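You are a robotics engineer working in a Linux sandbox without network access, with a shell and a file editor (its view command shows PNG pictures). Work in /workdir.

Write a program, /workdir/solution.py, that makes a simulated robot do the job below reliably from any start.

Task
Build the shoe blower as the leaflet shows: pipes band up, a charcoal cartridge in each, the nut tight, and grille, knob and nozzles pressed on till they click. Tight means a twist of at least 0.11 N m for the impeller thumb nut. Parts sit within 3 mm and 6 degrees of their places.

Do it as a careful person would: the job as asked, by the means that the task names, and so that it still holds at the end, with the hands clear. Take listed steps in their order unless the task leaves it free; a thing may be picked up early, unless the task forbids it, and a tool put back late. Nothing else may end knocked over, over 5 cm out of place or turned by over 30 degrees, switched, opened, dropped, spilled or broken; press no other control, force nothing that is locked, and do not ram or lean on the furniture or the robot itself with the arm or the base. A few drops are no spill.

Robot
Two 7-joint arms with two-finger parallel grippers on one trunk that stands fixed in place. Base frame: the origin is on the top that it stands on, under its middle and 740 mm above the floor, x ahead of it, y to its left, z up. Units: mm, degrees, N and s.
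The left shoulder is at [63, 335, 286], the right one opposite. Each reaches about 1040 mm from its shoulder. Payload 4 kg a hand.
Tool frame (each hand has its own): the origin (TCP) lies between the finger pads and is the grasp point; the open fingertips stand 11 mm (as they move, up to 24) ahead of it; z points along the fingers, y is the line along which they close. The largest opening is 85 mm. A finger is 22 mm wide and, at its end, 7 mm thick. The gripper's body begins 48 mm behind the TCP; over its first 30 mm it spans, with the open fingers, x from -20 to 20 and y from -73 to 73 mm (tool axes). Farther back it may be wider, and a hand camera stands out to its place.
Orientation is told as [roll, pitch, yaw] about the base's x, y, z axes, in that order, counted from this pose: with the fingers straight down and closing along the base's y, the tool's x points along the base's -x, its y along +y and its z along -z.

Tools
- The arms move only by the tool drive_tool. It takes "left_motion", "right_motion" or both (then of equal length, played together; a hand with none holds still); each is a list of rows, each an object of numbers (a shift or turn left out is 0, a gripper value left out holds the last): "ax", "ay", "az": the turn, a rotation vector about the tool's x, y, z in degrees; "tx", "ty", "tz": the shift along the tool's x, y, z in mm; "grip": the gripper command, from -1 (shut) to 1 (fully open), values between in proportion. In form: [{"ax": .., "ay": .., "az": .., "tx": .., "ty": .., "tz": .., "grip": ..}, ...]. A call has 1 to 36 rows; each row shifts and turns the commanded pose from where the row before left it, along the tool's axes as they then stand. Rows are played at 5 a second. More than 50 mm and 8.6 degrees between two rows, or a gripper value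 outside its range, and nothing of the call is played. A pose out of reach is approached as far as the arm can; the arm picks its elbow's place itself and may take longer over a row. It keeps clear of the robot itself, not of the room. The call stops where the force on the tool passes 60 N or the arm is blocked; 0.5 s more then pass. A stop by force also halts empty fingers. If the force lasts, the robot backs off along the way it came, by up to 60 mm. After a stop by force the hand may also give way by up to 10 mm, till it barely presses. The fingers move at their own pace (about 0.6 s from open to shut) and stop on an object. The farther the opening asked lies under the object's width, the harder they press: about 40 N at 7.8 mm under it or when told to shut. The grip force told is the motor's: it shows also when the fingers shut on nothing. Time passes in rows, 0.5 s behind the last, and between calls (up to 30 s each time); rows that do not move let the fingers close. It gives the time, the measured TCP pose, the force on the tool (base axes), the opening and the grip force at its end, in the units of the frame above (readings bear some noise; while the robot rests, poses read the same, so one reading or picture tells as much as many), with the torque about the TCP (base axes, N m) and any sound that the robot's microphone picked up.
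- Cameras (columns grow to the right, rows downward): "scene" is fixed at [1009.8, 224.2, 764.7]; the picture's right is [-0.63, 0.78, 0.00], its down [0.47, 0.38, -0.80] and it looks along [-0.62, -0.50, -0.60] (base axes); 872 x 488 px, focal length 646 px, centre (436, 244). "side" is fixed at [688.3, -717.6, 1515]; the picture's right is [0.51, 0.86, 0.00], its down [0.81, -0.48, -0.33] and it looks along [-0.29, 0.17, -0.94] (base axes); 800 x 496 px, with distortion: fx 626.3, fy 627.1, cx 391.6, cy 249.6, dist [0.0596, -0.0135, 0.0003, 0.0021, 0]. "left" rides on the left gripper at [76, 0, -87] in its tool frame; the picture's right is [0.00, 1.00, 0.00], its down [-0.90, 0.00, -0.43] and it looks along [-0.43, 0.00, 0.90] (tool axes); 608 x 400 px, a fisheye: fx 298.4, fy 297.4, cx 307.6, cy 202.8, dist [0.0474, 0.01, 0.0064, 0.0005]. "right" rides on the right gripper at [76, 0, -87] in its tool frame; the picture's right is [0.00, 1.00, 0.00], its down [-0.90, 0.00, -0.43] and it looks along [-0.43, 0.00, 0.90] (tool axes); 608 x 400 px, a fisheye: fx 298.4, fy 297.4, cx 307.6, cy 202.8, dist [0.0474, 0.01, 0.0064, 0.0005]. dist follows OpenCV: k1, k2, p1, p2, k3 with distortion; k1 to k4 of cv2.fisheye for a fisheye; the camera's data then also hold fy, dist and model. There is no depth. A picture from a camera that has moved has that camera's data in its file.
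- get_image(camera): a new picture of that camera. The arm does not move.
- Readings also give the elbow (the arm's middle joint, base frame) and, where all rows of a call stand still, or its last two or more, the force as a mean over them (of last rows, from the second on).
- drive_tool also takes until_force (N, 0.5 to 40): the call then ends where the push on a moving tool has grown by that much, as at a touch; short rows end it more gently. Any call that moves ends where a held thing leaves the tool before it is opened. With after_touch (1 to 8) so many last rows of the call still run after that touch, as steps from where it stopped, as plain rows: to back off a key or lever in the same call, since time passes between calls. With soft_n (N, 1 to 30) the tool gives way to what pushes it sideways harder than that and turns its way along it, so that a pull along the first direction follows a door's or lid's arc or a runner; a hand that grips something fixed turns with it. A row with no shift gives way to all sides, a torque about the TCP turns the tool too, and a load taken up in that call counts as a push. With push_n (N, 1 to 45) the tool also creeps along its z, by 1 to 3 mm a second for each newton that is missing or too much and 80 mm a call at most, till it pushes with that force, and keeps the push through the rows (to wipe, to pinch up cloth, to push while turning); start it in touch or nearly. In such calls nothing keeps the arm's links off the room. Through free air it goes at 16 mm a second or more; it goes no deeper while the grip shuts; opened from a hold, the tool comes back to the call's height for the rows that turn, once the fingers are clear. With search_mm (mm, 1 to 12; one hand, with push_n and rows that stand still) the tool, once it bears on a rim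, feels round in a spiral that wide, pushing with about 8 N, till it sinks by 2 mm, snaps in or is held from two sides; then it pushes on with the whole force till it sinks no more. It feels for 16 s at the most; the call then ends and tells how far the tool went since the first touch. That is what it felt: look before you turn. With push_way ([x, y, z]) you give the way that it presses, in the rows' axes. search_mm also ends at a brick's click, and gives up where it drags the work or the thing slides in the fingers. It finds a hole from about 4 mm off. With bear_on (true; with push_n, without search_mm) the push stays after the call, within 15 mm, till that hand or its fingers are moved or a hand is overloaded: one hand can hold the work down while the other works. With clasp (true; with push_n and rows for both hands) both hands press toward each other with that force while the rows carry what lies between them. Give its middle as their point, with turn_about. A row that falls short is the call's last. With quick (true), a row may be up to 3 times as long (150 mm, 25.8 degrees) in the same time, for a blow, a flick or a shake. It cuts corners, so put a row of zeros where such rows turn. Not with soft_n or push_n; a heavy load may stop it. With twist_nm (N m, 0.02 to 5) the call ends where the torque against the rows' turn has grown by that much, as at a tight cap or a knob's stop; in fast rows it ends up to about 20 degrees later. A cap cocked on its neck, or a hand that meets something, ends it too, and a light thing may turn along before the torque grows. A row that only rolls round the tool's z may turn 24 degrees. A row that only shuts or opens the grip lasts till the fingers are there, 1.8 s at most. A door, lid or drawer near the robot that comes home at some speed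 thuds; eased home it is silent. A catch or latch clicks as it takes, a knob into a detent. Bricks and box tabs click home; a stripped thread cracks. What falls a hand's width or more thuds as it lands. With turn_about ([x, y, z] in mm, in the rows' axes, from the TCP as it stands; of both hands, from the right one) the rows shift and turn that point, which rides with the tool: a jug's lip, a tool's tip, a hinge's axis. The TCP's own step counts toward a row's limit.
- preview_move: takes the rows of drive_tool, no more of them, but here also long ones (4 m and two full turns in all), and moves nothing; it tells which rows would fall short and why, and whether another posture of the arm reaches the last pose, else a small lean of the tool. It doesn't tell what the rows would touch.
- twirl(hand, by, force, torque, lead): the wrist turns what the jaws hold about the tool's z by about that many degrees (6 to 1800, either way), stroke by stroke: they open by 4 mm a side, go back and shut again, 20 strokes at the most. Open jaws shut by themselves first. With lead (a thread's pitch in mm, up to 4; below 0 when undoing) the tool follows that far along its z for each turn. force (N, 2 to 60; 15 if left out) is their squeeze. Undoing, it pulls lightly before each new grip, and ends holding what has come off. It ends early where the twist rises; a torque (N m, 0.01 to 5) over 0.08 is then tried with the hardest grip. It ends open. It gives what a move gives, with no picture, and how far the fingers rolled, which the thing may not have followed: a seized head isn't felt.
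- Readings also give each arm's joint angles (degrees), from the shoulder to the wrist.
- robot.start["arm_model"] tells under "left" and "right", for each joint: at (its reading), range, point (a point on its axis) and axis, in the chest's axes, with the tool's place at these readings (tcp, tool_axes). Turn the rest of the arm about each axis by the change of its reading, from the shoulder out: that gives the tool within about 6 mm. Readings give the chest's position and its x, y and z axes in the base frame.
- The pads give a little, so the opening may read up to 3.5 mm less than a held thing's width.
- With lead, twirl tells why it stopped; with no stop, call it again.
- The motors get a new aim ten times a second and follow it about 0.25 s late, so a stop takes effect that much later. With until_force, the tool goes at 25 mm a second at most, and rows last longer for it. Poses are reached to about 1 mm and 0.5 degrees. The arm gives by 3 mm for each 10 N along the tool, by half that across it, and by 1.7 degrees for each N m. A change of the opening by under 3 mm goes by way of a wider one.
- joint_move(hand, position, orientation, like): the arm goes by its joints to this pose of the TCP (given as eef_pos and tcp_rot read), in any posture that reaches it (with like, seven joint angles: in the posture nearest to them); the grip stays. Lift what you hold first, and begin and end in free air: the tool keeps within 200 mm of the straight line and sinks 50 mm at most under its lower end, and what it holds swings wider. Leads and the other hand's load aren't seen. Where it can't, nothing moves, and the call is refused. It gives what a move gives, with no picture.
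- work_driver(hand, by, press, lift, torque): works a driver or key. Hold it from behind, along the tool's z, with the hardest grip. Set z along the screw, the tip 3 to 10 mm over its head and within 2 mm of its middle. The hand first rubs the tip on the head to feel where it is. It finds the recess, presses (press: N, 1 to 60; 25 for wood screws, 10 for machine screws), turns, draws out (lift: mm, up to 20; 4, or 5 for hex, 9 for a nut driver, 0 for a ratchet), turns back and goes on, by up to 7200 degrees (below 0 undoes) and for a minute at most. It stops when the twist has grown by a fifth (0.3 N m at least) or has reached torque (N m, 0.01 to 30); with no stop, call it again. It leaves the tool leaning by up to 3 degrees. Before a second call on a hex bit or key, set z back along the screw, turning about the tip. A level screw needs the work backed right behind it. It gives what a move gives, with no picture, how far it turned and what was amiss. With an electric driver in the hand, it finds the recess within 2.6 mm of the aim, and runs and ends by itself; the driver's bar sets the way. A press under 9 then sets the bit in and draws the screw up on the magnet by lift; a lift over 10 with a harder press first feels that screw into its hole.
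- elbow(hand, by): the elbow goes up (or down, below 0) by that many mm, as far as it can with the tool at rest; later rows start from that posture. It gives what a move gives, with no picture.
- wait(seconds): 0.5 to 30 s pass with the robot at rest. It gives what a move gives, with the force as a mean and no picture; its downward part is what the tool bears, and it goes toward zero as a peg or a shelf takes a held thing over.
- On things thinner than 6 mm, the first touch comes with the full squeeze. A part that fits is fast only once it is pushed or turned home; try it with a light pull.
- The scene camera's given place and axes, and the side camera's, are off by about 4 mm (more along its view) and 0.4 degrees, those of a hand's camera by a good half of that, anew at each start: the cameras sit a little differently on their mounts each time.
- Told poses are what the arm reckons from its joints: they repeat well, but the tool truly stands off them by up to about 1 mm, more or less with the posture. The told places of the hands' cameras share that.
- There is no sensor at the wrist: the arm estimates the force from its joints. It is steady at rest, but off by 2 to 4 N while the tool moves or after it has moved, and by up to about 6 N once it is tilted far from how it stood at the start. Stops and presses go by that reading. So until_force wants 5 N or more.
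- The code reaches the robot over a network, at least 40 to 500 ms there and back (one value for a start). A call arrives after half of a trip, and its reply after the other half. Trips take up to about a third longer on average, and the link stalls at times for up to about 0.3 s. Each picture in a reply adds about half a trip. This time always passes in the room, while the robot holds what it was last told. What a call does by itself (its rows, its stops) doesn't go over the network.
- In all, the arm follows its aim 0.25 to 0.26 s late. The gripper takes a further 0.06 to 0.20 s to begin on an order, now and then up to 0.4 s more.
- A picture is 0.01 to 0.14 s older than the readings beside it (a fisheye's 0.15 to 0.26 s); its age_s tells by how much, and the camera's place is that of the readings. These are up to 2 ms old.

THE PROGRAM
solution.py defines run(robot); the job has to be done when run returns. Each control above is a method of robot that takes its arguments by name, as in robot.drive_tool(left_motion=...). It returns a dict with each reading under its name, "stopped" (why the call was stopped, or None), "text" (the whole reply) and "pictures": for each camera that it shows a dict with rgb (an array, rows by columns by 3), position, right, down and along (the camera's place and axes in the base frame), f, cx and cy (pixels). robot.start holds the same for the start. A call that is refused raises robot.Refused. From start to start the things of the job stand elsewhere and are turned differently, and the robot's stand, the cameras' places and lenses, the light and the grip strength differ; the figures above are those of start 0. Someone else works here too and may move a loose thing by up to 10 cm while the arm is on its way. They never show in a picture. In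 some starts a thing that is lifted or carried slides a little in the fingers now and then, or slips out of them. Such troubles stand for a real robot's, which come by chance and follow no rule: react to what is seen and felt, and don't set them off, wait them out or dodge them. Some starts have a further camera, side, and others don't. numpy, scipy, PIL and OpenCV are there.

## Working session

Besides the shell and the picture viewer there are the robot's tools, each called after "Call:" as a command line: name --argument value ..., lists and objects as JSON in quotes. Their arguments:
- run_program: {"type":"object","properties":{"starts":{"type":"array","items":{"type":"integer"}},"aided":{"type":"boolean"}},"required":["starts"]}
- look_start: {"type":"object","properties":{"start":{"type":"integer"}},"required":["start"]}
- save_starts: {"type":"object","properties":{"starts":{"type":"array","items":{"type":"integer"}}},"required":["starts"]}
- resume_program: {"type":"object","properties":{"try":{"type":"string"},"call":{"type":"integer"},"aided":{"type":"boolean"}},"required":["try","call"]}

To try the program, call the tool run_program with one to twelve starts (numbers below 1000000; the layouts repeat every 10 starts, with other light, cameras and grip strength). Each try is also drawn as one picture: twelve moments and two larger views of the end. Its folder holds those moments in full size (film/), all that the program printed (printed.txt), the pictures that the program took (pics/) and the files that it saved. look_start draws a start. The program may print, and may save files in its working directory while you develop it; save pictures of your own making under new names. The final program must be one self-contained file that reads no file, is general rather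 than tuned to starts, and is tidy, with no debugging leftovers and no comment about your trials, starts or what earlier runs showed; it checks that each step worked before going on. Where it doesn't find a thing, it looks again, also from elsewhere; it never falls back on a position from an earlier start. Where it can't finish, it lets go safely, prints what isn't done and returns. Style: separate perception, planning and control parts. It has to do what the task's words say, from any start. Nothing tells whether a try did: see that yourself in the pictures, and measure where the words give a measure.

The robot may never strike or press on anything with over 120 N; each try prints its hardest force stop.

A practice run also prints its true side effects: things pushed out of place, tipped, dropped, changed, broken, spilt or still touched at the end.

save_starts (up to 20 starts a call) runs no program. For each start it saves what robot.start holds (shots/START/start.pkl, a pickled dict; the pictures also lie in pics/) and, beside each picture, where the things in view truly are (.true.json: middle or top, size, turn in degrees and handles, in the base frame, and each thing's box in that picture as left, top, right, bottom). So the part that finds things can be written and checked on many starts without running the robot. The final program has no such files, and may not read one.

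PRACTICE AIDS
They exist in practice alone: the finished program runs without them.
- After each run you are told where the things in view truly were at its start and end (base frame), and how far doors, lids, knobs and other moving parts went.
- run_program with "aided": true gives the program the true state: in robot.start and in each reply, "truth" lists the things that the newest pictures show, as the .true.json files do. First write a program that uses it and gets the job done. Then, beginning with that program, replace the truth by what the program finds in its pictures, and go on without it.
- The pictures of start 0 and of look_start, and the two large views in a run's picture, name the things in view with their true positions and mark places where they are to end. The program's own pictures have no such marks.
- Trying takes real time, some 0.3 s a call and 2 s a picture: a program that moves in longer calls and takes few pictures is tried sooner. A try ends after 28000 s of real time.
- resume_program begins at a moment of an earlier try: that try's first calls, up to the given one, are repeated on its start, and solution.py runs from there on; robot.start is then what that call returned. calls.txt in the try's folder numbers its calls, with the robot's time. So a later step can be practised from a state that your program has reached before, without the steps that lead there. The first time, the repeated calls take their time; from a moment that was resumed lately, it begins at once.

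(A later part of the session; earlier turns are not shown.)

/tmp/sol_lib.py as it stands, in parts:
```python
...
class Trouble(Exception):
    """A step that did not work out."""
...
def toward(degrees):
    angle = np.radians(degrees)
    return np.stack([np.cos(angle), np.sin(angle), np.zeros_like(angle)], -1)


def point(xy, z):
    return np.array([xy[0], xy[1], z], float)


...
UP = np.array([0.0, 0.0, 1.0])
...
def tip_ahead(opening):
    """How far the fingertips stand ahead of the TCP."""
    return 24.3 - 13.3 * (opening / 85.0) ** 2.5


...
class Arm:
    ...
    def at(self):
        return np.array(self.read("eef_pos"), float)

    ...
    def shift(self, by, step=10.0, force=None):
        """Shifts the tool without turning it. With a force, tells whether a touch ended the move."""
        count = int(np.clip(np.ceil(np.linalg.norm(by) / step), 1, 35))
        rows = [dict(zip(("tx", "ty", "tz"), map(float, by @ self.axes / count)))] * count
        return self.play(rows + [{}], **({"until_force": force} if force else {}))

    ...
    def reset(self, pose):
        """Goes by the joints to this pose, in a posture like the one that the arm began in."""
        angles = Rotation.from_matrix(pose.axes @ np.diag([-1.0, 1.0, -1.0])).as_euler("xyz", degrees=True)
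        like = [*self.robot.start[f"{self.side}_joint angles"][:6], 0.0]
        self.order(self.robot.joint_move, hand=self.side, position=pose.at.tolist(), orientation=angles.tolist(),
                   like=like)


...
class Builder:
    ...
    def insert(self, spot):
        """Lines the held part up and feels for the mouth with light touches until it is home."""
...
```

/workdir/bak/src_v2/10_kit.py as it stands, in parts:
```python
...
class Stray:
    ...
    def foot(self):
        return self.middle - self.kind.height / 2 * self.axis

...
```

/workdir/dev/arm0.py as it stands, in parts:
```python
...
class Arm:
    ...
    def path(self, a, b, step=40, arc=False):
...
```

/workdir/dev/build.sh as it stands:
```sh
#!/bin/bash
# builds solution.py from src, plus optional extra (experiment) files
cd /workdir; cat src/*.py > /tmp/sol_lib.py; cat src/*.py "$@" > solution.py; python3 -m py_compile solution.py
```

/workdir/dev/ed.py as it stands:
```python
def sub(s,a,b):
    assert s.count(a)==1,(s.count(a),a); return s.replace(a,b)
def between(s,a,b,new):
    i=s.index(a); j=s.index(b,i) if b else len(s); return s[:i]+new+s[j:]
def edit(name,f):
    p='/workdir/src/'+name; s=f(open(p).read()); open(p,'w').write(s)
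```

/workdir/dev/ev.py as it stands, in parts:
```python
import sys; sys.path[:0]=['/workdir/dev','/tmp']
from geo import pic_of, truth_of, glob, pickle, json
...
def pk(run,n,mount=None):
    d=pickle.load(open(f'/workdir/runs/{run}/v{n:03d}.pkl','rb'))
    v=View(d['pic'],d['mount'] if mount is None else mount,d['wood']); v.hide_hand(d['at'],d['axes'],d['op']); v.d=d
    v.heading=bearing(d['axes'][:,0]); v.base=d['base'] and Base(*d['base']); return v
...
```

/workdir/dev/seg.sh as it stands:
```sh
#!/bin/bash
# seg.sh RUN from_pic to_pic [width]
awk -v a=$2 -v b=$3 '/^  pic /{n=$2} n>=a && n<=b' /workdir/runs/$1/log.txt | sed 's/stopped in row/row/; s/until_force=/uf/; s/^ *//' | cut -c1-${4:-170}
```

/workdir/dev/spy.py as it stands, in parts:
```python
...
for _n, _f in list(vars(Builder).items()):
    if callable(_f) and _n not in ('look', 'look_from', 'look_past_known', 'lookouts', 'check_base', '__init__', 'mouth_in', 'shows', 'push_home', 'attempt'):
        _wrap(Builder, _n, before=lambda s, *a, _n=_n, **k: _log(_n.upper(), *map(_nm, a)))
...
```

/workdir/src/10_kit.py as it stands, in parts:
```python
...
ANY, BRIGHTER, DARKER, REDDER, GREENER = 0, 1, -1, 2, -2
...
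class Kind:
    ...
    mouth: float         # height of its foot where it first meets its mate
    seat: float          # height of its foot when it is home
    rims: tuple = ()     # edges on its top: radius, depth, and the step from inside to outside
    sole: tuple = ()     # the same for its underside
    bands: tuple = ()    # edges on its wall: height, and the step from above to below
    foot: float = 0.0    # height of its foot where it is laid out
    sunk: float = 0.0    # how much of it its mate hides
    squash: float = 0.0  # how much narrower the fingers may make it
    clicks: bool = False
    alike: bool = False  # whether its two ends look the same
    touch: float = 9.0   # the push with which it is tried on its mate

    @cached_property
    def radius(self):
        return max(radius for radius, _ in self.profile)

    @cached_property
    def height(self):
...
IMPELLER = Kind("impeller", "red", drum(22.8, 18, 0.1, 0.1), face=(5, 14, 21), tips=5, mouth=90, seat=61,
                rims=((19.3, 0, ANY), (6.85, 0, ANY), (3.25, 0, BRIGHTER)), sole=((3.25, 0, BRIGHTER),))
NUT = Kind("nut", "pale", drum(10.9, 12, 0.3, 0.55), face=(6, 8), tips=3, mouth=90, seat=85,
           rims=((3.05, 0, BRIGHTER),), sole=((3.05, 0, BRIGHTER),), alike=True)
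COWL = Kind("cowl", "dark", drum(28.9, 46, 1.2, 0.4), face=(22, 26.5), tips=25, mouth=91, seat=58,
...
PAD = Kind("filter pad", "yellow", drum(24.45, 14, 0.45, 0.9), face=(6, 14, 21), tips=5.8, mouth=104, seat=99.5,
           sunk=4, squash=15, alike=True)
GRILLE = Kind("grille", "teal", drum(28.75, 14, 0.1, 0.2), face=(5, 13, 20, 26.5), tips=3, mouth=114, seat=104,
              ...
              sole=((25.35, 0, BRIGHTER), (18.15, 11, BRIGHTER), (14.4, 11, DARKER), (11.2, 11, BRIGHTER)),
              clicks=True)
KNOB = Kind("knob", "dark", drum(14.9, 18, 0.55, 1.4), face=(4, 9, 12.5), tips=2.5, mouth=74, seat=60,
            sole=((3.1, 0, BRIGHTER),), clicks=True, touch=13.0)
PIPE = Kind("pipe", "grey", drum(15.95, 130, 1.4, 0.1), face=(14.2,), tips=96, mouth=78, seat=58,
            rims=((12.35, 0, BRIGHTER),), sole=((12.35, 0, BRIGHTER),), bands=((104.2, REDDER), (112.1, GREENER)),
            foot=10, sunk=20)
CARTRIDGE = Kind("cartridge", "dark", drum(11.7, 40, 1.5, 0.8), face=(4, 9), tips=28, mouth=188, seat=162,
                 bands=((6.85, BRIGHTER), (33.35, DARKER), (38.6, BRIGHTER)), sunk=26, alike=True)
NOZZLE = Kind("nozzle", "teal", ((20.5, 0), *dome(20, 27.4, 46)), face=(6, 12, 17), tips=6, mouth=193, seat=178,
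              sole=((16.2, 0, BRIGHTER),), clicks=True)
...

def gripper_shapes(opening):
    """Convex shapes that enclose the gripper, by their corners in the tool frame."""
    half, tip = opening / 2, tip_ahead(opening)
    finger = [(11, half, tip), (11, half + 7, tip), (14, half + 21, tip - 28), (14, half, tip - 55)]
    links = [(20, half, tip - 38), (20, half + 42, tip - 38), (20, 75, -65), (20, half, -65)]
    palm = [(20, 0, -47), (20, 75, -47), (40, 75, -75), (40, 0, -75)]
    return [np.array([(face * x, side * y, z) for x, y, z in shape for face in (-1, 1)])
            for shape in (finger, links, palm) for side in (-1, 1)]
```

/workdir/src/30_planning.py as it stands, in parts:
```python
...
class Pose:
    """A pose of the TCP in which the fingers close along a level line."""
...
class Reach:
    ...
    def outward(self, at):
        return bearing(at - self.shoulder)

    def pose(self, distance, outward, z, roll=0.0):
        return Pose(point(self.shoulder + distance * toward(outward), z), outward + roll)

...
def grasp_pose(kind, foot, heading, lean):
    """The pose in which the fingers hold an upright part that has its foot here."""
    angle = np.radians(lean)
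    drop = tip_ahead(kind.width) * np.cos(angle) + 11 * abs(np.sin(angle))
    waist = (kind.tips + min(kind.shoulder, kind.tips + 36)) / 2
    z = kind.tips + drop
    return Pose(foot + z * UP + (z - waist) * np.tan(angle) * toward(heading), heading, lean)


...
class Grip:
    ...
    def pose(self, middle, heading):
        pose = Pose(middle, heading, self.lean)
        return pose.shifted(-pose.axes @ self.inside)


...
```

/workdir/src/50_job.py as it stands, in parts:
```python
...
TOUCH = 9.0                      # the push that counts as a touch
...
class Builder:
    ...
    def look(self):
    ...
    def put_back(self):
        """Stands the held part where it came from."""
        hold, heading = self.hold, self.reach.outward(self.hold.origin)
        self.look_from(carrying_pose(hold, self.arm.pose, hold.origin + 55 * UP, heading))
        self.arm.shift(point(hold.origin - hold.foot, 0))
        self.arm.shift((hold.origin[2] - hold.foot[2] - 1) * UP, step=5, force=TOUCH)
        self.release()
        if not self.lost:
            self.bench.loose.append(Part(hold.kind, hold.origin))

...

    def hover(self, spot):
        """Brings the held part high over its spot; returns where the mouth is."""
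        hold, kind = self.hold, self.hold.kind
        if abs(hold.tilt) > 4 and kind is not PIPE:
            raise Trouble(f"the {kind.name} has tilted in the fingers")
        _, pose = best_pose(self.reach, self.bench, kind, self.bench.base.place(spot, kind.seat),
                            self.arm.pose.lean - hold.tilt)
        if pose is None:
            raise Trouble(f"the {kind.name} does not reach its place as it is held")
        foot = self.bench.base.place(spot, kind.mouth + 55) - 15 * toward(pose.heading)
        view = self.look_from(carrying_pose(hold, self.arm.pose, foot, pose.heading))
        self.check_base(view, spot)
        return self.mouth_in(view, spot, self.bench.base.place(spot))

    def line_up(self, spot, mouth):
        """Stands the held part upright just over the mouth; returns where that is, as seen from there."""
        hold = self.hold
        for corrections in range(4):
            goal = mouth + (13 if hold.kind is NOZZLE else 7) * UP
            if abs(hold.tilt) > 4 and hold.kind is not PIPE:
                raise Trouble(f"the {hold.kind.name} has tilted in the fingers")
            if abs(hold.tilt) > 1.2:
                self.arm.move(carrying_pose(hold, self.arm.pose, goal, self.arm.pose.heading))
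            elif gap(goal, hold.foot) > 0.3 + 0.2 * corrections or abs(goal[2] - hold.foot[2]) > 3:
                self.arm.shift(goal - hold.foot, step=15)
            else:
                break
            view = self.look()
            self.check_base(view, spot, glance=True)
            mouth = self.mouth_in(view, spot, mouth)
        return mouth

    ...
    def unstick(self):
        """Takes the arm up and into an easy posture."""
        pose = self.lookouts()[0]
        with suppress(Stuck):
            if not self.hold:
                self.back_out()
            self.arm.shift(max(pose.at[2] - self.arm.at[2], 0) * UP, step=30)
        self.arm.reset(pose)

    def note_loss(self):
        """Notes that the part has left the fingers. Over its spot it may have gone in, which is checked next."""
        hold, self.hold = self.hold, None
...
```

```bash
cd /workdir; python dev/sum.py '028_*' | cut -c1-260; for s in $(seq 112 123); do echo -n "$s snaps $(grep -c 'snap' runs/028_start$s/log.txt) printed $(wc -c < runs/028_start$s/printed.txt) thuds $(grep -c -i 'thud\|crack' runs/028_start$s/log.txt); "; done
```

```text
== 028_start112 ['END real 1637 cpu 37 pics 172'] [ 318.8  -355.12    0.03] s0.95 v0.90 [-1.14  2.3   3.15 -0.07 -0.02 -0.  ]
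knob@53: L0/r0 13>69.91 13>59.83* chk s0.94 d0.2
nozz@132: L0/r0 9>181.5 15>177.6* SLID@141 chk s0.74 d1.2
== 028_start113 ['END real 1655 cpu 35 pics 182'] [ 296.77 -327.33   -0.09] s0.90 v0.91 [ 1.86  3.33 -2.09 -0.12  0.15  0.02]
nozz@169: L0/r0 9>188.4 9>188.2 9>182.6 15>178.2* chk s0.77 d0.7
== 028_start114 ['END real 2008 cpu 50 pics 183'] [ 241.59 -338.53    0.02] s0.93 v0.91 [ 2.23 -1.12  0.65 -0.12  0.2   0.09]
nut@16: L0/r0 9>86.06 SLID@23 chk s0.78 d0.1 twT/2.0 twF/24.0
cart@94: L0/r0 SLID@99 9>161.9 chk s0.88 d0.9
nozz@128: L0/r0 !![132 Dropped it slipped out of the fingers]
nozz@132: L0/r0 9>181.7 15>179.5* SLID@147 chk s0.67 d1.1
nozz@170: !![172 Trouble the nozzle is not where it was seen]
== 028_start115 ['END real 1655 cpu 36 pics 188'] [ 248.52 -334.58    0.03] s0.97 v0.90 [ 1.66 -0.57  0.85 -0.01  0.13  0.04]
nut@18: L0/r0 9>89.58 9>84.59 chk s0.68 d0.3 twT/1.0 twT/1.0
nozz@151: L0/r0 9>187.5 9>187.6 9>187.3 9>181.7 15>178.1* chk s0.71 d1.1
== 028_start116 ['END real 1652 cpu 36 pics 179'] [ 246.12 -336.02    0.13] s0.96 v0.90 [ 1.92 -1.05  4.6   0.06  0.11  0.05]
pipe@71: L8/r0 SLID@76 9>58.9 chk s0.80 d0.7
== 028_start117 ['END real 1635 cpu 37 pics 180'] [ 441.63 -174.22   -0.08] s0.91 v0.91 [ 0.88  1.37 -3.02  0.16 -0.21 -0.07]
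cowl@29: !![31 Trouble the cowl is not where it was seen]
== 028_start118 ['END real 2217 cpu 59 pics 267'] [ 259.25 -357.02   -0.06] s0.90 v0.91 [ 1.08 -0.8  -2.13 -0.14 -0.05 -0.05]
nut@19: L0/r0 9>89.09 9>85.5 SLID@28 chk s0.72 d0.5 twT/2.0 twF/24.0
gril@49: L0/r-20 SLID@55 9>106.1 15>106.1 22>106.1 30>106.0 9>106.0 15>106.0 22>106.0 30>106.0 9>105.9 15>105.9 22>105.9 30>105.9 9>106.1 15>106.0 22>106.0 30>106.2 9>106.1 15>106.1 22>106.0 30>106.0 9>106.2 15>106.1 22>106.1 30>106.1 9>106.3 15>106.4 22>106.0
cart@181: !![184 Dropped it slipped out of the fingers]
nozz@239: L0/r10 9>191.4 9>187.4 9>191.3 9>187.4 9>182.2 15>178.1* chk s0.71 d0.7
== 028_start119 ['END real 1825 cpu 42 pics 188'] [ 279.94 -353.63   -0.09] s0.94 v0.91 [ 0.27  2.34 -1.78 -0.18 -0.07 -0.06]
pipe@73: L0/r0 SLID@78 9>58.31 chk s0.79 d0.8
cart@108: !![110 Trouble the fingers missed the cartridge]
nozz@162: L0/r0 9>188.3 9>188.2 9>182.5 15>178.3* chk s0.90 d0.1
== 028_start120 ['END real 1765 cpu 38 pics 183'] [ 235.31 -328.31   -0.04] s0.95 v0.91 [ 2.03  1.07 -1.34  0.25  0.09 -0.02]
nut@17: L8/r0 9>89. 9>85.29 chk s0.72 d0.1 twT/9.0 twF/24.0
== 028_start121 ['END real 1615 cpu 34 pics 173'] [ 338.03 -346.55   -0.05] s0.95 v0.90 [ 1.78  0.02 -1.56 -0.29  0.08 -0.03]
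nut@18: L0/r10 9>85.05 chk s0.75 d0.5 twF/24.0 twF/24.0 twT/1.0 twF/24.0
== 028_start122 ['END real 1733 cpu 53 pics 192'] [ 318.26 -355.54    0.08] s0.92 v0.90 [ 2.16  0.56  2.43 -0.16 -0.03 -0.02]
nut@17: L0/r0 !![21 Dropped it slipped out of the fingers]
pipe@90: SLID@94 L0/r0 9>58.26 chk s0.85 d0.5
pipe@100: L16/r0 SLID@105 SLID@106 9>57.81 chk s0.80 d0.5
nozz@144: SLID@148 L0/r0 9>188.2 9>182.1 15>178.3* chk s0.67 d0.6
nozz@175: L0/r-10 !![179 Dropped it slipped out of the fingers]
== 028_start123 ['END real 1746 cpu 37 pics 175'] [ 297.32 -326.38   -0.06] s0.93 v0.91 [ 0.08  0.75 -2.56 -0.11 -0.06 -0.07]
filt@37: L0/r0 9>99.52 chk s0.89 d2.0
112 snaps 6 printed 0 thuds 0; 113 snaps 6 printed 0 thuds 0; 114 snaps 6 printed 0 thuds 1; 115 snaps 6 printed 0 thuds 0; 116 snaps 6 printed 0 thuds 0; 117 snaps 6 printed 0 thuds 0; 118 snaps 6 printed 0 thuds 0; 119 snaps 6 printed 0 thuds 0; 120 snaps 6 printed 0 thuds 0; 121 snaps 6 printed 0 thuds 0; 122 snaps 6 printed 0 thuds 2; 123 snaps 6 printed 0 thuds 0; 
```

```bash
cd /workdir; dev/seg.sh 028_start118 50 61 170 | head -48; echo ...; grep -n "TROUBLE\|^PUT_BACK\|^HOVER\|^INSERT\|snap\|SLID\|^MOUNT" runs/028_start118/log.txt | cut -c1-150 | sed -n 14,40p
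```

```text
pic 50 call 167
note gri(213,-569)1.0 kno(188,-683)1.6 car(193,-678)-1.6 | lacks []
PICK_UP grille@[ 213. -569.] (-45.0, -38.0)
plan grille@[ 213. -569.] pose[ 213. -569.   22.]h-77l0 roll -20
t351 3rows -> [ 213.9 -569.1   50.1] h-77 l-0.0 F[-1.3, 0.9, 0.7] Tz-0.04 op71.1/0.0  
pic 51 call 169
part grille [ 212.93 -569.14    0.3 ] s0.92 v1.00 off [-0.22 -0.07  0.3 ] 
t352 2rows -> [ 212.6 -569.    50.2] h-77 l-0.1 F[0.2, -1.3, -1.0] Tz-0.09 op71.1/0.1  
SEIZE grille pose[ 213. -569.   22.]h-77l0
t354 7rows uf9.0 -> [ 212.4 -568.9   22.1] h-77 l-0.0 F[0.5, 0.0, 1.7] Tz-0.07 op71.1/0.1  
t355 1rows -> [ 212.5 -568.9   22.1] h-77 l-0.0 F[-0.3, -0.3, 2.0] Tz-0.14 op56.1/19.7  
clasped op56.1/19.8
pic 52 call 174
grip [ 212.28 -569.25    0.29] off [-0.03 -0.67  0.29] 292
t359 7rows -> [ 212.2 -568.8   76.9] h-77 l-0.1 F[1.2, -1.0, -0.2] Tz-0.09 op56.1/19.7  
pic 53 call 176
held [ 211.79 -569.2    55.26] tilt -0.0  
INSERT (-45.0, -38.0)
HOVER (-45.0, -38.0)
t362 15rows -> [ 281.  -399.6  191.8] h-18 l-0.1 F[1.0, -0.4, 1.4] Tz-0.01 op56.1/20.0  
pic 54 call 178
held [ 281.41 -399.2   170.01] tilt 0.0  
base [ 259.07 -357.24   -0.22] s0.88 v0.37 yaw 87.51 off [ 0.12 -0.21]
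LINE_UP (-45.0, -38.0) [ 295.08 -403.85  114.  ]
t364 5rows -> [ 294.4 -404.7  141.8] h-18 l0.2 F[-0.3, -1.3, 1.1] Tz-0.03 op56.1/19.3  
pic 55 call 180
held [ 294.66 -404.4   124.43] tilt 0.3 SLID [ 0.   -0.    4.16] 
base [ 259.03 -357.09    0.23] s0.89 v0.34 yaw 87.61 off [-0.04  0.15]
t368 2rows -> [ 295.  -404.   138.7] h-17 l0.2 F[-0.7, -1.5, 0.0] Tz-0.01 op56.1/19.3  
pic 56 call 182
held [ 295.24 -403.5   121.15] tilt 0.3  
base [ 259.24 -356.87    0.16] s0.93 v0.35 yaw 87.55 off [0.21 0.22]
LOWER 9.0
t371 15rows uf9.0 -> [ 294.8 -403.8  123.7] h-18 l0.2 F[0.5, -0.4, 2.0] Tz0.12 op56.1/19.8 row 11 : FORCE 
pic 57 call 184
held [ 295.05 -403.7   106.19] tilt 0.3  
LOWER 15.0
t372 8rows uf15.0 -> [ 295.3 -403.9  123.7] h-17 l0.1 F[0.0, -0.2, 2.3] Tz-0.05 op56.1/19.6 row 5 : FORCE 
pic 58 call 186
held [ 295.57 -403.79  106.18] tilt 0.2  
LOWER 22.0
t374 8rows uf22.0 -> [ 295.3 -404.   123.7] h-18 l0.2 F[-1.6, 0.3, 4.5] Tz-0.04 op56.1/19.5 row 6 : FORCE 
pic 59 call 188
held [ 295.5  -403.88  106.13] tilt 0.3  
LOWER 30.0
t377 8rows uf30.0 -> [ 295.3 -403.8  123.7] h-18 l-0.0 F[-0.7, -0.1, 4.3] Tz-0.05 op56.1/20.2 row 8 : FORCE 
pic 60 call 190
held [ 295.59 -403.53  106.06] tilt 0.1  
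...
285:MOUNT_PART grille (-45.0, -38.0)
307:INSERT (-45.0, -38.0)
308:HOVER (-45.0, -38.0)
316:      held [ 294.66 -404.4   124.43] tilt 0.3 SLID [ 0.   -0.    4.16] 
525:      held [ 296.81 -404.16  109.64] tilt 3.8 SLID [0.17 0.01 0.97] 
541:HOVER (-45.0, -38.0)
590:      held [ 295.63 -403.83  105.76] tilt -1.1 SLID [ 0.   -0.    7.93] 
604:    t518 7rows until_force=22.0 -> [ 294.  -403.6  108.3] h-18 l-5.6 F[-1.5, 3.5, 17.9] Tz-0.24 op56.1/19.9  snap
606:      held [ 295.55 -403.41  105.46] tilt -1.1 SLID [-0.    0.02  5.79] 
612:MOUNT_PART knob (85.0, -38.0)
633:INSERT (85.0, -38.0)
634:HOVER (85.0, -38.0)
653:    t552 17rows until_force=13.0 -> [ 300.1 -274.1   85.9] h13 l-0.2 F[1.5, -0.4, -1.2] Tz-0.05 op30.0/19.9 stopped in row 14 : FORCE snap
661:MOUNT_PART pipe (-117.0, 47.8)
682:INSERT (-117.0, 47.8)
683:HOVER (-117.0, 47.8)
702:MOUNT_PART pipe (-39.0, 47.8)
723:INSERT (-39.0, 47.8)
724:HOVER (-39.0, 47.8)
747:MOUNT_PART pipe (39.0, 47.8)
769:INSERT (39.0, 47.8)
770:HOVER (39.0, 47.8)
793:MOUNT_PART pipe (117.0, 47.8)
814:INSERT (117.0, 47.8)
815:HOVER (117.0, 47.8)
838:MOUNT_PART cartridge (-117.0, 47.8)
859:INSERT (-117.0, 47.8)
```

```bash
cd /workdir; sed -n 505,611p runs/028_start118/log.txt | sed 's/stopped in row/row/; s/until_force=/uf/; s/^ *//' | grep -v "^pic\|^base" | cut -c1-150; python - <<'E'
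import sys; sys.path[:0]=['/workdir/dev']
from ev import *
ims=[]
for n in (54,56,60,112,120,126,129,130):
    try: v=pk('028_start118',n)
    except Exception as e: continue
    im=cv2.resize(v.rgb[110:330,190:430],None,fx=1.6,fy=1.6); cv2.putText(im,str(n),(5,20),0,.7,(255,255,0),2); ims.append(im)
cv2.imwrite('/tmp/g.png',np.vstack([np.hstack(ims[:4]),np.hstack(ims[4:8])])[...,::-1])
E
awk '/^  pic /{n=$2} NR==525||NR==590||NR==604{print NR,n}' runs/028_start118/log.txt
```

```text
held [ 294.12 -402.63  105.89] tilt -0.5  
LOWER 15.0
t467 7rows uf15.0 -> [ 294.2 -402.8  123.7] h-18 l-0.7 F[0.1, -0.8, 2.0] Tz0.02 op56.1/20.3 row 5 : FORCE 
held [ 294.49 -402.62  105.84] tilt -0.6  
LOWER 22.0
t469 7rows uf22.0 -> [ 294.3 -402.8  123.6] h-18 l-0.7 F[0.7, 0.7, 2.3] Tz-0.12 op56.1/19.7 row 5 : FORCE 
held [ 294.53 -402.58  105.76] tilt -0.5  
LOWER 30.0
t471 7rows uf30.0 -> [ 294.4 -402.7  123.6] h-18 l-0.9 F[1.2, -0.2, 3.8] Tz0.05 op56.1/19.9 row 6 : FORCE 
held [ 294.87 -402.55  105.78] tilt -0.8  
t472 3rows -> [ 293.2 -403.   133.5] h-18 l-0.9 F[0.4, -0.2, -1.3] Tz0.06 op56.1/19.8  
held [ 294.01 -403.19  115.77] tilt -0.8  
t474 2rows -> [ 296.2 -404.   133.7] h-18 l-0.8 F[0.7, -0.2, -0.3] Tz-0.06 op56.1/19.1  
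LOWER 9.0
t476 12rows uf9.0 -> [ 296.1 -404.1  126.2] h-18 l-0.8 F[0.5, 0.2, 2.3] Tz-0.13 op56.1/19.0 row 7 : FORCE 
held [ 296.81 -404.16  109.64] tilt 3.8 SLID [0.17 0.01 0.97] 
LOWER 15.0
t479 9rows uf15.0 -> [ 296.2 -404.1  124.4] h-18 l-0.5 F[0.1, -0.9, 3.3] Tz-0.02 op56.1/20.0 row 5 : FORCE 
held [ 296.65 -404.04  108.07] tilt 4.0  
LOWER 22.0
t481 9rows uf22.0 -> [ 295.8 -403.8  123.9] h-18 l-0.7 F[-0.2, -0.5, 4.0] Tz-0.01 op56.1/19.9 row 7 : FORCE 
held [ 296.33 -403.88  107.2 ] tilt 3.9  
LOWER 30.0
t484 8rows uf30.0 -> [ 295.5 -403.9  123.7] h-17 l-1.0 F[-0.4, -0.1, 4.7] Tz0.0 op56.1/19.7 row 7 : FORCE 
held [ 296.18 -403.49  107.02] tilt 3.6  
t485 2rows -> [ 296.2 -404.7  132.9] h-17 l-0.7 F[0.2, -0.9, -1.3] Tz-0.01 op56.1/19.7  
held [ 296.77 -404.4   116.17] tilt 3.9  
HOVER (-45.0, -38.0)
t486 5rows -> [ 279.3 -398.   185.5] h-18 l-4.7 F[-0.1, -0.2, 0.3] Tz0.04 op56.1/18.9  
held [ 280.95 -398.    168.97] tilt -0.1  
LINE_UP (-45.0, -38.0) [ 295.56 -403.5   114.  ]
t488 5rows -> [ 294.2 -403.9  137.2] h-18 l-4.7 F[0.7, 0.4, 0.6] Tz-0.08 op56.1/20.0  
held [ 295.44 -404.14  120.53] tilt -0.1  
t489 2rows -> [ 293.4 -402.9  137.6] h-18 l-4.7 F[0.5, -0.1, 0.1] Tz-0.06 op56.1/19.6  
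held [ 294.94 -402.85  120.83] tilt -0.1  
LOWER 9.0
t492 15rows uf9.0 -> [ 293.6 -403.   123.5] h-17 l-4.7 F[0.4, 0.5, 3.0] Tz0.02 op56.1/19.6 row 10 : FORCE 
held [ 295.58 -403.14  107.05] tilt -0.2  
LOWER 15.0
t494 8rows uf15.0 -> [ 293.7 -403.3  123.6] h-18 l-4.7 F[-1.3, -1.4, 1.3] Tz0.01 op56.1/19.5 row 5 : FORCE 
held [ 295.54 -403.44  107.19] tilt -0.1  
LOWER 22.0
t496 8rows uf22.0 -> [ 293.7 -403.2  123.4] h-18 l-4.7 F[-0.1, -1.6, 3.0] Tz0.04 op56.1/19.6 row 6 : FORCE 
held [ 295.57 -403.24  106.99] tilt -0.1  
LOWER 30.0
t498 8rows uf30.0 -> [ 293.9 -403.3  123.3] h-18 l-5.1 F[1.1, -0.8, 4.2] Tz0.06 op56.1/19.7 row 8 : FORCE 
held [ 295.84 -403.54  106.9 ] tilt -0.6  
t500 3rows -> [ 293.8 -403.3  132.2] h-18 l-5.2 F[0.7, 0.3, -1.0] Tz-0.09 op56.1/19.6  
held [ 295.66 -403.46  115.77] tilt -0.6  
t501 2rows -> [ 293.  -402.4  132.1] h-18 l-5.1 F[1.9, -0.7, -0.2] Tz-0.04 op56.1/19.7  
LOWER 9.0
t503 12rows uf9.0 -> [ 293.1 -402.7  123.7] h-18 l-5.2 F[0.9, 1.2, 1.2] Tz-0.09 op56.1/20.0 row 7 : FORCE 
held [ 295.   -402.96  107.31] tilt -0.6  
LOWER 15.0
t504 8rows uf15.0 -> [ 293.3 -402.8  123.6] h-18 l-5.2 F[-0.7, 0.5, 1.5] Tz-0.05 op56.1/19.4 row 4 : FORCE 
held [ 295.2  -402.99  107.2 ] tilt -0.6  
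LOWER 22.0
t506 8rows uf22.0 -> [ 294.  -403.1  123.3] h-18 l-5.3 F[-0.7, -0.3, 3.4] Tz-0.04 op56.1/19.7 row 6 : FORCE 
held [ 295.75 -403.25  106.51] tilt -0.7  
LOWER 30.0
t509 8rows uf30.0 -> [ 293.8 -403.7  114.4] h-18 l-5.6 F[0.2, 0.8, 16.4] Tz-0.18 op56.1/19.8  
held [ 295.63 -403.83  105.76] tilt -1.1 SLID [ 0.   -0.    7.93] 
t512 3rows -> [ 292.5 -402.6  121.1] h-18 l-5.3 F[0.5, 0.5, -1.6] Tz-0.11 op56.1/19.4  
held [ 294.4  -402.9   112.39] tilt -0.7  
t513 2rows -> [ 292.5 -402.6  121.1] h-18 l-5.2 F[-0.3, 0.1, -1.4] Tz-0.1 op56.1/20.2  
LOWER 9.0
t515 11rows uf9.0 -> [ 292.7 -402.6  114.9] h-18 l-5.3 F[-0.3, -0.2, 1.4] Tz0.09 op56.1/19.8 row 6 : FORCE 
held [ 294.44 -402.54  105.96] tilt -0.7  
LOWER 15.0
t516 7rows uf15.0 -> [ 293.1 -402.6  114.8] h-18 l-5.3 F[0.4, -0.8, 0.3] Tz-0.01 op56.1/19.9 row 4 : FORCE 
held [ 294.71 -402.69  105.89] tilt -0.7  
LOWER 22.0
t518 7rows uf22.0 -> [ 294.  -403.6  108.3] h-18 l-5.6 F[-1.5, 3.5, 17.9] Tz-0.24 op56.1/19.9  snap
held [ 295.55 -403.41  105.46] tilt -1.1 SLID [-0.    0.02  5.79] 
RELEASE
t522 1rows -> [ 294.1 -403.7  108.3] h-18 l-5.6 F[-0.5, -0.8, 0.3] Tz-0.08 op71.7/0.2  
t523 3rows -> [ 293.2 -402.5  138.8] h-18 l-5.0 F[0.2, -0.3, -1.7] Tz-0.17 op71.7/0.0  
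part grille [ 294.94 -403.53  104.29] s0.91 v1.00 off [-0.06 -0.33  0.29] 
525 107
590 123
604 126
```

View /tmp/g.png

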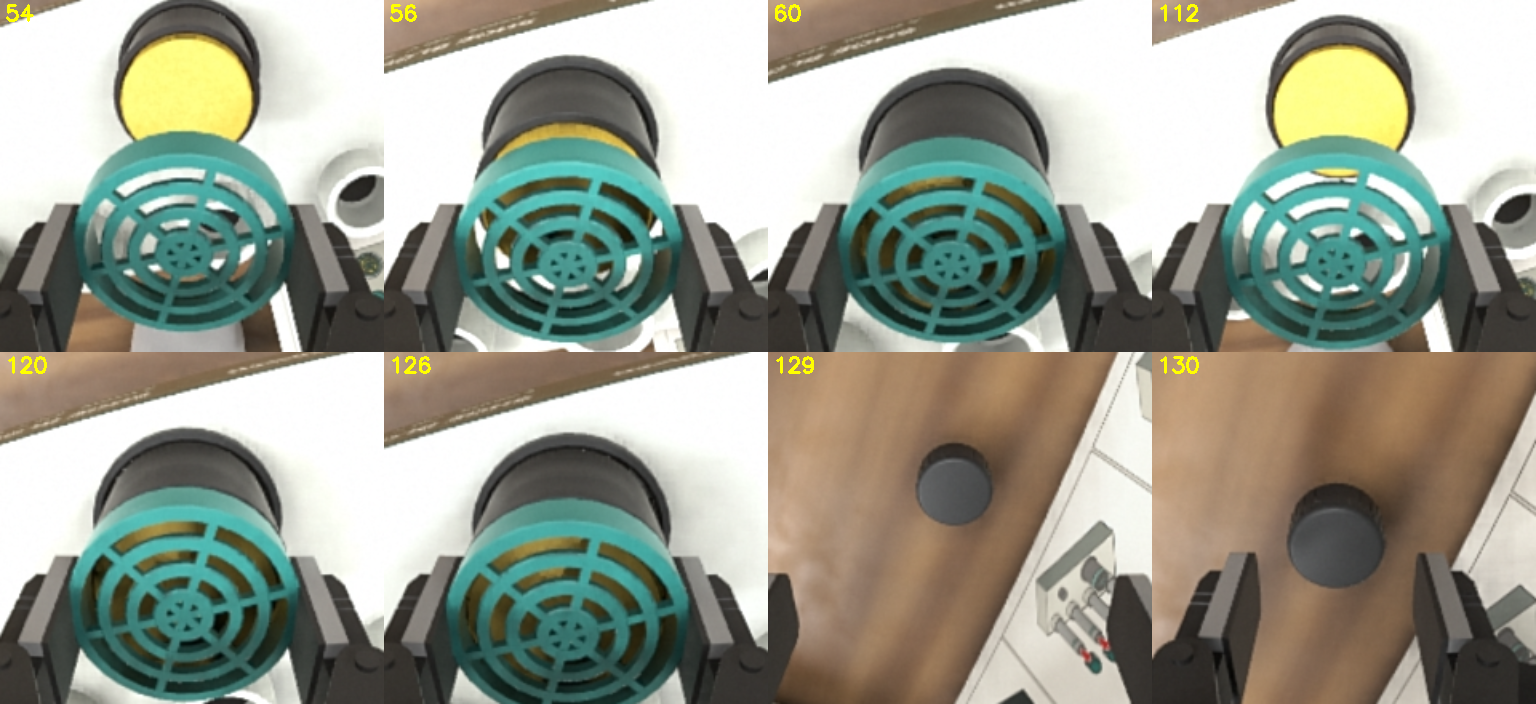

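```bash
cd /workdir; python - <<'E'
import glob,re
for d in sorted(glob.glob('runs/02[0-8]_*/log.txt')):
    if '025_' in d or '026_' in d or '027_' in d: continue
    kind=phase=None;out=[]
    for l in open(d):
        if l.startswith('MOUNT_PART'): kind=l.split()[1][:4]
        if l[:1].isupper() and not l.startswith('END'): phase=l.split()[0][:5]
        if 'SLID' in l and phase!='LOWER':
            m=re.search(r'tilt (\S+) SLID \[(.*?)\]',l); x,y,z=map(float,m[2].split()); out.append(f'{kind}:{x:.0f},{z:.1f},t{float(m[1]):.0f}')
    if out: print(d.split('/')[1][:3],d.split('start')[1].split('/')[0],*out)
E
```

```text
020 21 impe:0,3.3,t-0 pipe:1,-17.5,t1 pipe:-2,-8.4,t0
020 27 pipe:0,-19.2,t0
020 34 pipe:0,0.5,t-0
022 20 pipe:-0,-0.5,t-0
024 101 pipe:0,-0.4,t-0 pipe:0,-17.1,t-0 pipe:-0,-0.3,t-0 cart:0,-1.6,t0
024 102 pipe:-15,-18.3,t6 pipe:-4,0.3,t2 pipe:-2,-0.0,t2
024 103 pipe:-0,0.0,t1 pipe:-0,0.4,t-0
024 106 nozz:-0,5.2,t0
024 107 nut:0,2.2,t0 knob:0,-4.5,t-0 pipe:-0,-4.2,t-0 pipe:2,-20.8,t-0 pipe:-2,-4.7,t0
024 108 pipe:0,-19.3,t0 cart:-0,-1.6,t0
024 109 nozz:-0,4.4,t-0
028 114 cart:-0,-1.7,t-0
028 116 pipe:0,0.7,t-0
028 118 gril:0,4.2,t0
028 119 pipe:0,0.6,t-0
028 122 pipe:0,-11.8,t0 pipe:-0,-0.9,t0 pipe:1,0.7,t-0 nozz:0,4.2,t-0
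```

```bash
cd /workdir; python - <<'E'
import glob,re,collections,sys
sys.path.insert(0,'/tmp')
from sol_lib import *
R=collections.defaultdict(list)
for d in sorted(glob.glob('runs/02[48]_*/log.txt')):
    kind=phase=None
    for l in open(d):
        if l.startswith('MOUNT_PART'): kind=l.split()[1]
        if l[:1].isupper() and not l.startswith('END'): phase=l.split()[0]
        m=re.search(r'-> \[ *\S+ +\S+ +(\S+?) *\] h\S+ l(\S+) .*op([\d.]+)/',l)
        if m: z,lean,op=map(float,m.groups())
        if l.startswith('      held') and phase in('HOVER','LINE_UP','PICK_UP','SEIZE'):
            fz=float(re.search(r'held \[ *\S+ +\S+ +(\S+?) *\]',l)[1]); a=np.radians(lean)
            R[kind].append(z-tip_ahead(op)*np.cos(a)-11*abs(np.sin(a))-fz)
for k,v in R.items(): print(k,len(v),np.percentile(v,[0,2,10,50,90,100]).round(1))
E
```

```text
impeller 96 [3.6 4.  4.3 5.  5.7 6. ]
nut 84 [0.9 1.6 2.3 3.  3.5 3.9]
cowl 93 [24.2 24.3 24.6 25.1 25.6 26.1]
filter 94 [5.1 5.5 5.9 6.4 7.4 7.7]
grille 96 [-3.9 -3.7  1.9  2.8  3.2  3.4]
knob 85 [1.6 1.7 2.  2.6 3.  6.8]
pipe 377 [ 94.7  95.   95.4  96.   96.8 121.2]
cartridge 357 [27.  27.4 27.7 28.2 28.9 30.4]
nozzle 367 [-0.   1.7  5.1  5.7  6.4  7.2]
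```

```bash
cd /workdir; python - <<'E'
import sys; sys.path.insert(0,'dev')
from ed import *
def f(s):
    s=sub(s,'''    clicks: bool = False
''','''    slack: float = 12.0  # how far it may slide up in the fingers before they would meet its mate
    clicks: bool = False
''')
    s=sub(s,'''(3.25, 0, BRIGHTER)), sole=((3.25, 0, BRIGHTER),))''','''(3.25, 0, BRIGHTER)), sole=((3.25, 0, BRIGHTER),), slack=3.3)''')
    s=sub(s,'''sole=((3.05, 0, BRIGHTER),), alike=True)''','''sole=((3.05, 0, BRIGHTER),), slack=8, alike=True)''')
    s=sub(s,'sunk=4, squash=15, alike=True)','sunk=4, squash=15, slack=4, alike=True)')
    s=sub(s,'''              clicks=True)
KNOB''','''              slack=2.3, clicks=True)
KNOB''')
    s=sub(s,'clicks=True, touch=13.0)','slack=3.5, clicks=True, touch=13.0)')
    s=sub(s,'sunk=26, alike=True)','sunk=26, slack=3.3, alike=True)')
    s=sub(s,'''def gripper_shapes(''','''def tip_below(opening, lean):
    """How far the fingertips of a leaning hand reach below the TCP."""
    return tip_ahead(opening) * np.cos(np.radians(lean)) + 11 * abs(np.sin(np.radians(lean)))


def gripper_shapes(''')
    return s
edit('10_kit.py',f)
def f(s):
    s=sub(s,'''    angle = np.radians(lean)
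    drop = tip_ahead(kind.width) * np.cos(angle) + 11 * abs(np.sin(angle))
    waist = (kind.tips + min(kind.shoulder, kind.tips + 36)) / 2
    z = kind.tips + drop
    return Pose(foot + z * UP + (z - waist) * np.tan(angle) * toward(heading), heading, lean)
''','''    z, waist = kind.tips + tip_below(kind.width, lean), (kind.tips + min(kind.shoulder, kind.tips + 36)) / 2
    return Pose(foot + z * UP + (z - waist) * np.tan(np.radians(lean)) * toward(heading), heading, lean)
''')
    return s
edit('30_planning.py',f)
def f(s):
    s=sub(s,'''    def hover(self, spot):
''','''    def check_hold(self):
        """Makes sure that the part can still be put in as it sits in the fingers."""
        hold, kind = self.hold, self.hold.kind
        if abs(hold.tilt) > 4 and kind is not PIPE:
            raise Trouble(f"the {kind.name} has tilted in the fingers")
        if self.arm.at[2] - tip_below(hold.opening, self.arm.pose.lean) - hold.foot[2] < kind.tips - kind.slack:
            raise Trouble(f"the {kind.name} has slid up in the fingers")

    def hover(self, spot):
''')
    s=sub(s,'''        if abs(hold.tilt) > 4 and kind is not PIPE:
            raise Trouble(f"the {kind.name} has tilted in the fingers")
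        _, pose''','''        self.check_hold()
        _, pose''')
    s=sub(s,'''        for corrections in range(4):
            goal = mouth + (13 if hold.kind is NOZZLE else 7) * UP
            if abs(hold.tilt) > 4 and hold.kind is not PIPE:
                raise Trouble(f"the {hold.kind.name} has tilted in the fingers")
''','''        for corrections in range(4):
            self.check_hold()
            goal = mouth + (13 if hold.kind is NOZZLE else 7) * UP
''')
    s=sub(s,'''                if abs(hold.tilt) > 1.2:
                    break
                self.arm.shift(point(aim.best''','''                self.check_hold()
                if abs(hold.tilt) > 1.2:
                    break
                self.arm.shift(point(aim.best''')
    s=sub(s,'''        hold, heading = self.hold, self.reach.outward(self.hold.origin)
''','''        hold, heading = self.hold, self.reach.outward(self.hold.origin)
        self.look()
''')
    s=sub(s,'''        self.arm.reset(pose)

    def note_loss''','''        self.arm.reset(pose)
        self.look()

    def note_loss''')
    s=sub(s,'''        self.arm.shift((hold.origin[2] - hold.foot[2] - 1) * UP, step=5, force=TOUCH)''','''        self.arm.shift((hold.origin[2] - hold.foot[2] - 1) * UP, step=3, force=TOUCH)''')
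    return s
edit('50_job.py',f)
E
sed -i "s/'shows', 'push_home'/'check_hold', 'push_home'/" dev/spy.py
dev/build.sh; python dev/lint.py; dev/seg.sh 028_start114 128 147 150 | grep -v "^base\|^pic" | head -75
```

```text
long fit 33
look 1887 print(f"Stopped: {trouble}. Not done: {', '.join(builder.left_undone())}.")
1889 lines
part cartridge [ 214.74 -214.94  161.98] s0.80 v1.00 off [ 0.94  0.71 -0.02] 
MOUNT_PART nozzle (-117.0, 47.8)
FETCH nozzle (-117.0, 47.8)
CHOOSE nozzle (-117.0, 47.8)
plan nozzle@[295.  45.] pose[295.  45.  28.]h58l0 roll 0
t794 15rows -> [295.4  44.9 125.6] h58 l0.2 F[-1.1, -1.8, -0.6] Tz-0.03 op85.2/0.0  
note noz(295,45)1.0 noz(261,-40)2.0 | lacks []
PICK_UP nozzle@[295.  45.] (-117.0, 47.8)
plan nozzle@[295.  45.] pose[295.  45.  28.]h58l0 roll 0
t797 3rows -> [295.3  44.7  82.2] h58 l-0.1 F[-1.0, -0.5, -1.1] Tz0.13 op55.2/0.1  
part nozzle [295.2   44.89   0.01] s0.80 v1.00 off [-0.12 -0.07  0.01] 
SEIZE nozzle pose[295.  45.  28.]h58l0
t801 12rows uf9.0 -> [295.8  45.   28.3] h58 l-0.1 F[-0.5, -1.7, 0.0] Tz0.1 op54.8/0.0  
t803 1rows -> [295.8  45.1  28.3] h58 l-0.1 F[-1.0, -1.7, -0.5] Tz0.15 op40.8/20.6  
clasped op40.8/20.6
grip [295.39  44.81   0.1 ] off [ 0.04 -0.2   0.1 ] 66
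t808 7rows -> [295.9  44.5  83.3] h58 l-0.2 F[-1.0, -1.0, -3.2] Tz-0.02 op40.8/21.2  
held [295.5   43.94  54.88] tilt -0.0  
INSERT (-117.0, 47.8)
HOVER (-117.0, 47.8)
!! TROUBLE Dropped it slipped out of the fingers
t812 31rows -> [ 375.  -170.9  264.4] h26 l-0.3 F[-0.4, 0.0, -2.0] Tz-0.05 op0.0/16.6 row 14 : the held thing left the tool thud
NOTE_LOSS
BACK_OUT
t814 1rows -> [ 375.2 -170.   264. ] h26 l-0.2 F[-0.6, -1.5, -1.8] Tz-0.05 op10.0/0.1 [ 17   9 -11 104   1  65  -2]  
t815 4rows -> [ 374.6 -170.3  294.2] h26 l-0.3 F[-0.8, -0.3, -2.4] Tz-0.08 op10.0/0.0 [ 16   7 -11 100   1  71  -1]  
MOUNT_PART nozzle (-117.0, 47.8)
FETCH nozzle (-117.0, 47.8)
RETRIEVE
FIND_LOST
GUESSES
t818 9rows -> [ 375.4 -171.1  257.9] h-28 l-0.0 F[0.6, -1.6, 0.3] Tz0.25 op85.2/0.1 [ 21   9  -5 105   1  64 -55]  
t823 17rows -> [ 375.6 -171.2  258.2] h82 l-0.1 F[0.4, -2.2, -0.5] Tz0.02 op85.2/0.0 [ 10  10 -19 105   3  65  51]  
measured None | guess [ 375. -171.  264.] 
t828 9rows -> [ 375.  -169.9  269.9] h27 l0.1 F[-0.9, -1.1, -0.6] Tz0.04 op85.2/0.0 [ 16   9 -12 103   2  67  -2]  
spotted spot_strays [279.  95.  20.]
t832 12rows -> [278.8  94.5 251.8] h8 l-0.0 F[-0.3, -0.7, -0.6] Tz0.13 op85.2/0.0 [ 52  26 -16  83   7  71 -61]  
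t838 18rows -> [279.5  95.  252.4] h118 l-0.3 F[-0.8, -0.3, -0.8] Tz0.06 op85.2/0.0 [ 37  31 -41  83  20  73  37]  
measured stray nozzle[280.  95.  20.] t116 b-84 f-1.8 | guess [279.  95.  20.] 
note noz(277,103)0.6 | lacks []
note noz(280,102)1.3 | lacks []
STAND_UP stray nozzle[280.  95.  20.] t116 b-84 f-1.8
FIRST_IN_REACH [32] 
preview True pose[280.  95.  32.]h98l-2 roll 35
t848 11rows -> [280.   94.5  81.5] h98 l-2.0 F[-0.6, -1.9, -1.5] Tz0.12 op55.2/0.1 [55 37 -9 99  7 41 29]  
FIRST_IN_REACH [244] 
preview True pose[387. -25.  34.]h122l28 roll 79
SEIZE nozzle pose[280.  95.  32.]h98l-2
t855 11rows uf9.0 -> [279.9  95.2  31.8] h98 l-2.0 F[-0.5, -0.4, -1.1] Tz0.01 op55.2/0.0 [ 56  43  -8 101   8  34  28]  
t857 1rows -> [280.   95.4  32. ] h98 l-2.1 F[-0.6, -0.7, -0.9] Tz-0.01 op40.8/20.8 [ 56  43  -8 101   8  34  28]  
clasped op40.8/20.6
SET_DOWN nozzle pose[387. -26.  31.]h122l24 258.0
t864 20rows -> [386.7 -25.5  47. ] h123 l24.1 F[0.2, -2.2, -0.9] Tz0.03 op40.8/20.9 [53 45 -6 97 33 53 40]  
t866 10rows uf9.0 -> [387.3 -26.1  33.2] h122 l23.9 F[-1.4, -0.8, 7.8] Tz0.08 op40.8/21.2 [53 47 -5 98 33 51 39]  
t868 1rows -> [387.3 -26.4  33.2] h123 l23.9 F[0.5, 0.6, 0.4] Tz0.01 op54.8/0.0 [53 47 -5 98 33 51 39]  
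t870 2rows -> [387.6 -26.4  35.2] h122 l23.9 F[-1.2, 0.5, 1.0] Tz0.0 op54.8/0.0 [53 46 -5 98 33 51 39]  
t872 8rows -> [392.7 -34.5  33.6] h123 l-33.2 F[-1.2, -1.1, -2.2] Tz-0.17 op54.8/0.1 [ -9  59 -47 105  12  33  90]  
t877 3rows -> [394.9 -37.9  32.9] h122 l-54.5 F[-0.5, -2.6, -1.6] Tz-0.07 op54.8/0.1 [  1  59 -11  99 -47  58 151]  
t879 2rows -> [395.3 -38.4  32.6] h123 l-61.8 F[-0.7, -2.6, -0.9] Tz-0.25 op54.8/0.0 [ -1  64 -13  96 -47  63 154]  
SEIZE nozzle pose[396. -39.  26.]h122l-62
t880 3rows uf9.0 -> [396.2 -39.3  26.5] h123 l-61.7 F[-0.9, -2.1, -0.5] Tz-0.24 op54.8/0.0 [ -1  65 -13  95 -47  62 154]  
t882 1rows -> [396.1 -39.2  25.6] h123 l-61.7 F[-1.4, -1.5, -0.4] Tz-0.28 op40.8/21.1 [ -1  65 -13  95 -47  62 154]  
clasped op40.8/21.4
SET_DOWN nozzle pose[387. -25.  34.]h122l28 80.79251366812933
t885 3rows -> [396.3 -39.8  80.9] h122 l-55.0 F[-1.1, -2.8, -2.0] Tz-0.3 op40.8/21.0 [  1  54 -11  99 -46  62 147]  
t886 3rows -> [396.  -40.   80.8] h122 l-33.8 F[-1.4, -1.0, -1.9] Tz-0.24 op40.4/20.7 [ 15  42  -5 104 -39  50 134]  
t890 11rows -> [386.4 -25.6  49.2] h123 l27.8 F[0.2, -0.5, 0.6] Tz0.1 op40.4/20.2 [79 50 33 97  0 49 67]  
t894 10rows uf9.0 -> [387.5 -24.9  32.5] h122 l27.9 F[-1.5, -1.0, 1.5] Tz0.22 op40.4/21.1 [71 49 19 96 13 48 55]  
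t896 1rows -> [387.7 -25.1  31.2] h123 l27.9 F[0.6, -1.4, 0.4] Tz0.13 op54.8/0.0 [71 49 19 96 13 48 54]  
t897 2rows -> [387.6 -25.3  37.8] h122 l27.9 F[0.3, -0.8, -0.2] Tz0.02 op54.8/0.0 [71 49 19 96 13 49 55]  
t899 5rows -> [387.1 -25.3 104.1] h122 l27.9 F[0.3, -0.7, -0.9] Tz0.0 op54.8/0.0 [71 41 19 95 15 57 57]  
FIND_LOST
GUESSES
t905 26rows -> [389.2 -30.6 252. ] h-13 l-0.1 F[-0.8, -1.0, -0.1] Tz0.15 op84.8/0.1 [ 75  25  49  92 -20  71 -34]  
t913 18rows -> [389.5 -30.8 252.2] h97 l0.1 F[0.3, -1.7, -0.2] Tz0.09 op84.8/0.0 [37 21 -7 90  2 68 52]  
```

```bash
cd /workdir; cp -r src bak/src_v6; dev/build.sh dev/spy.py
```

```text
(no output)
```

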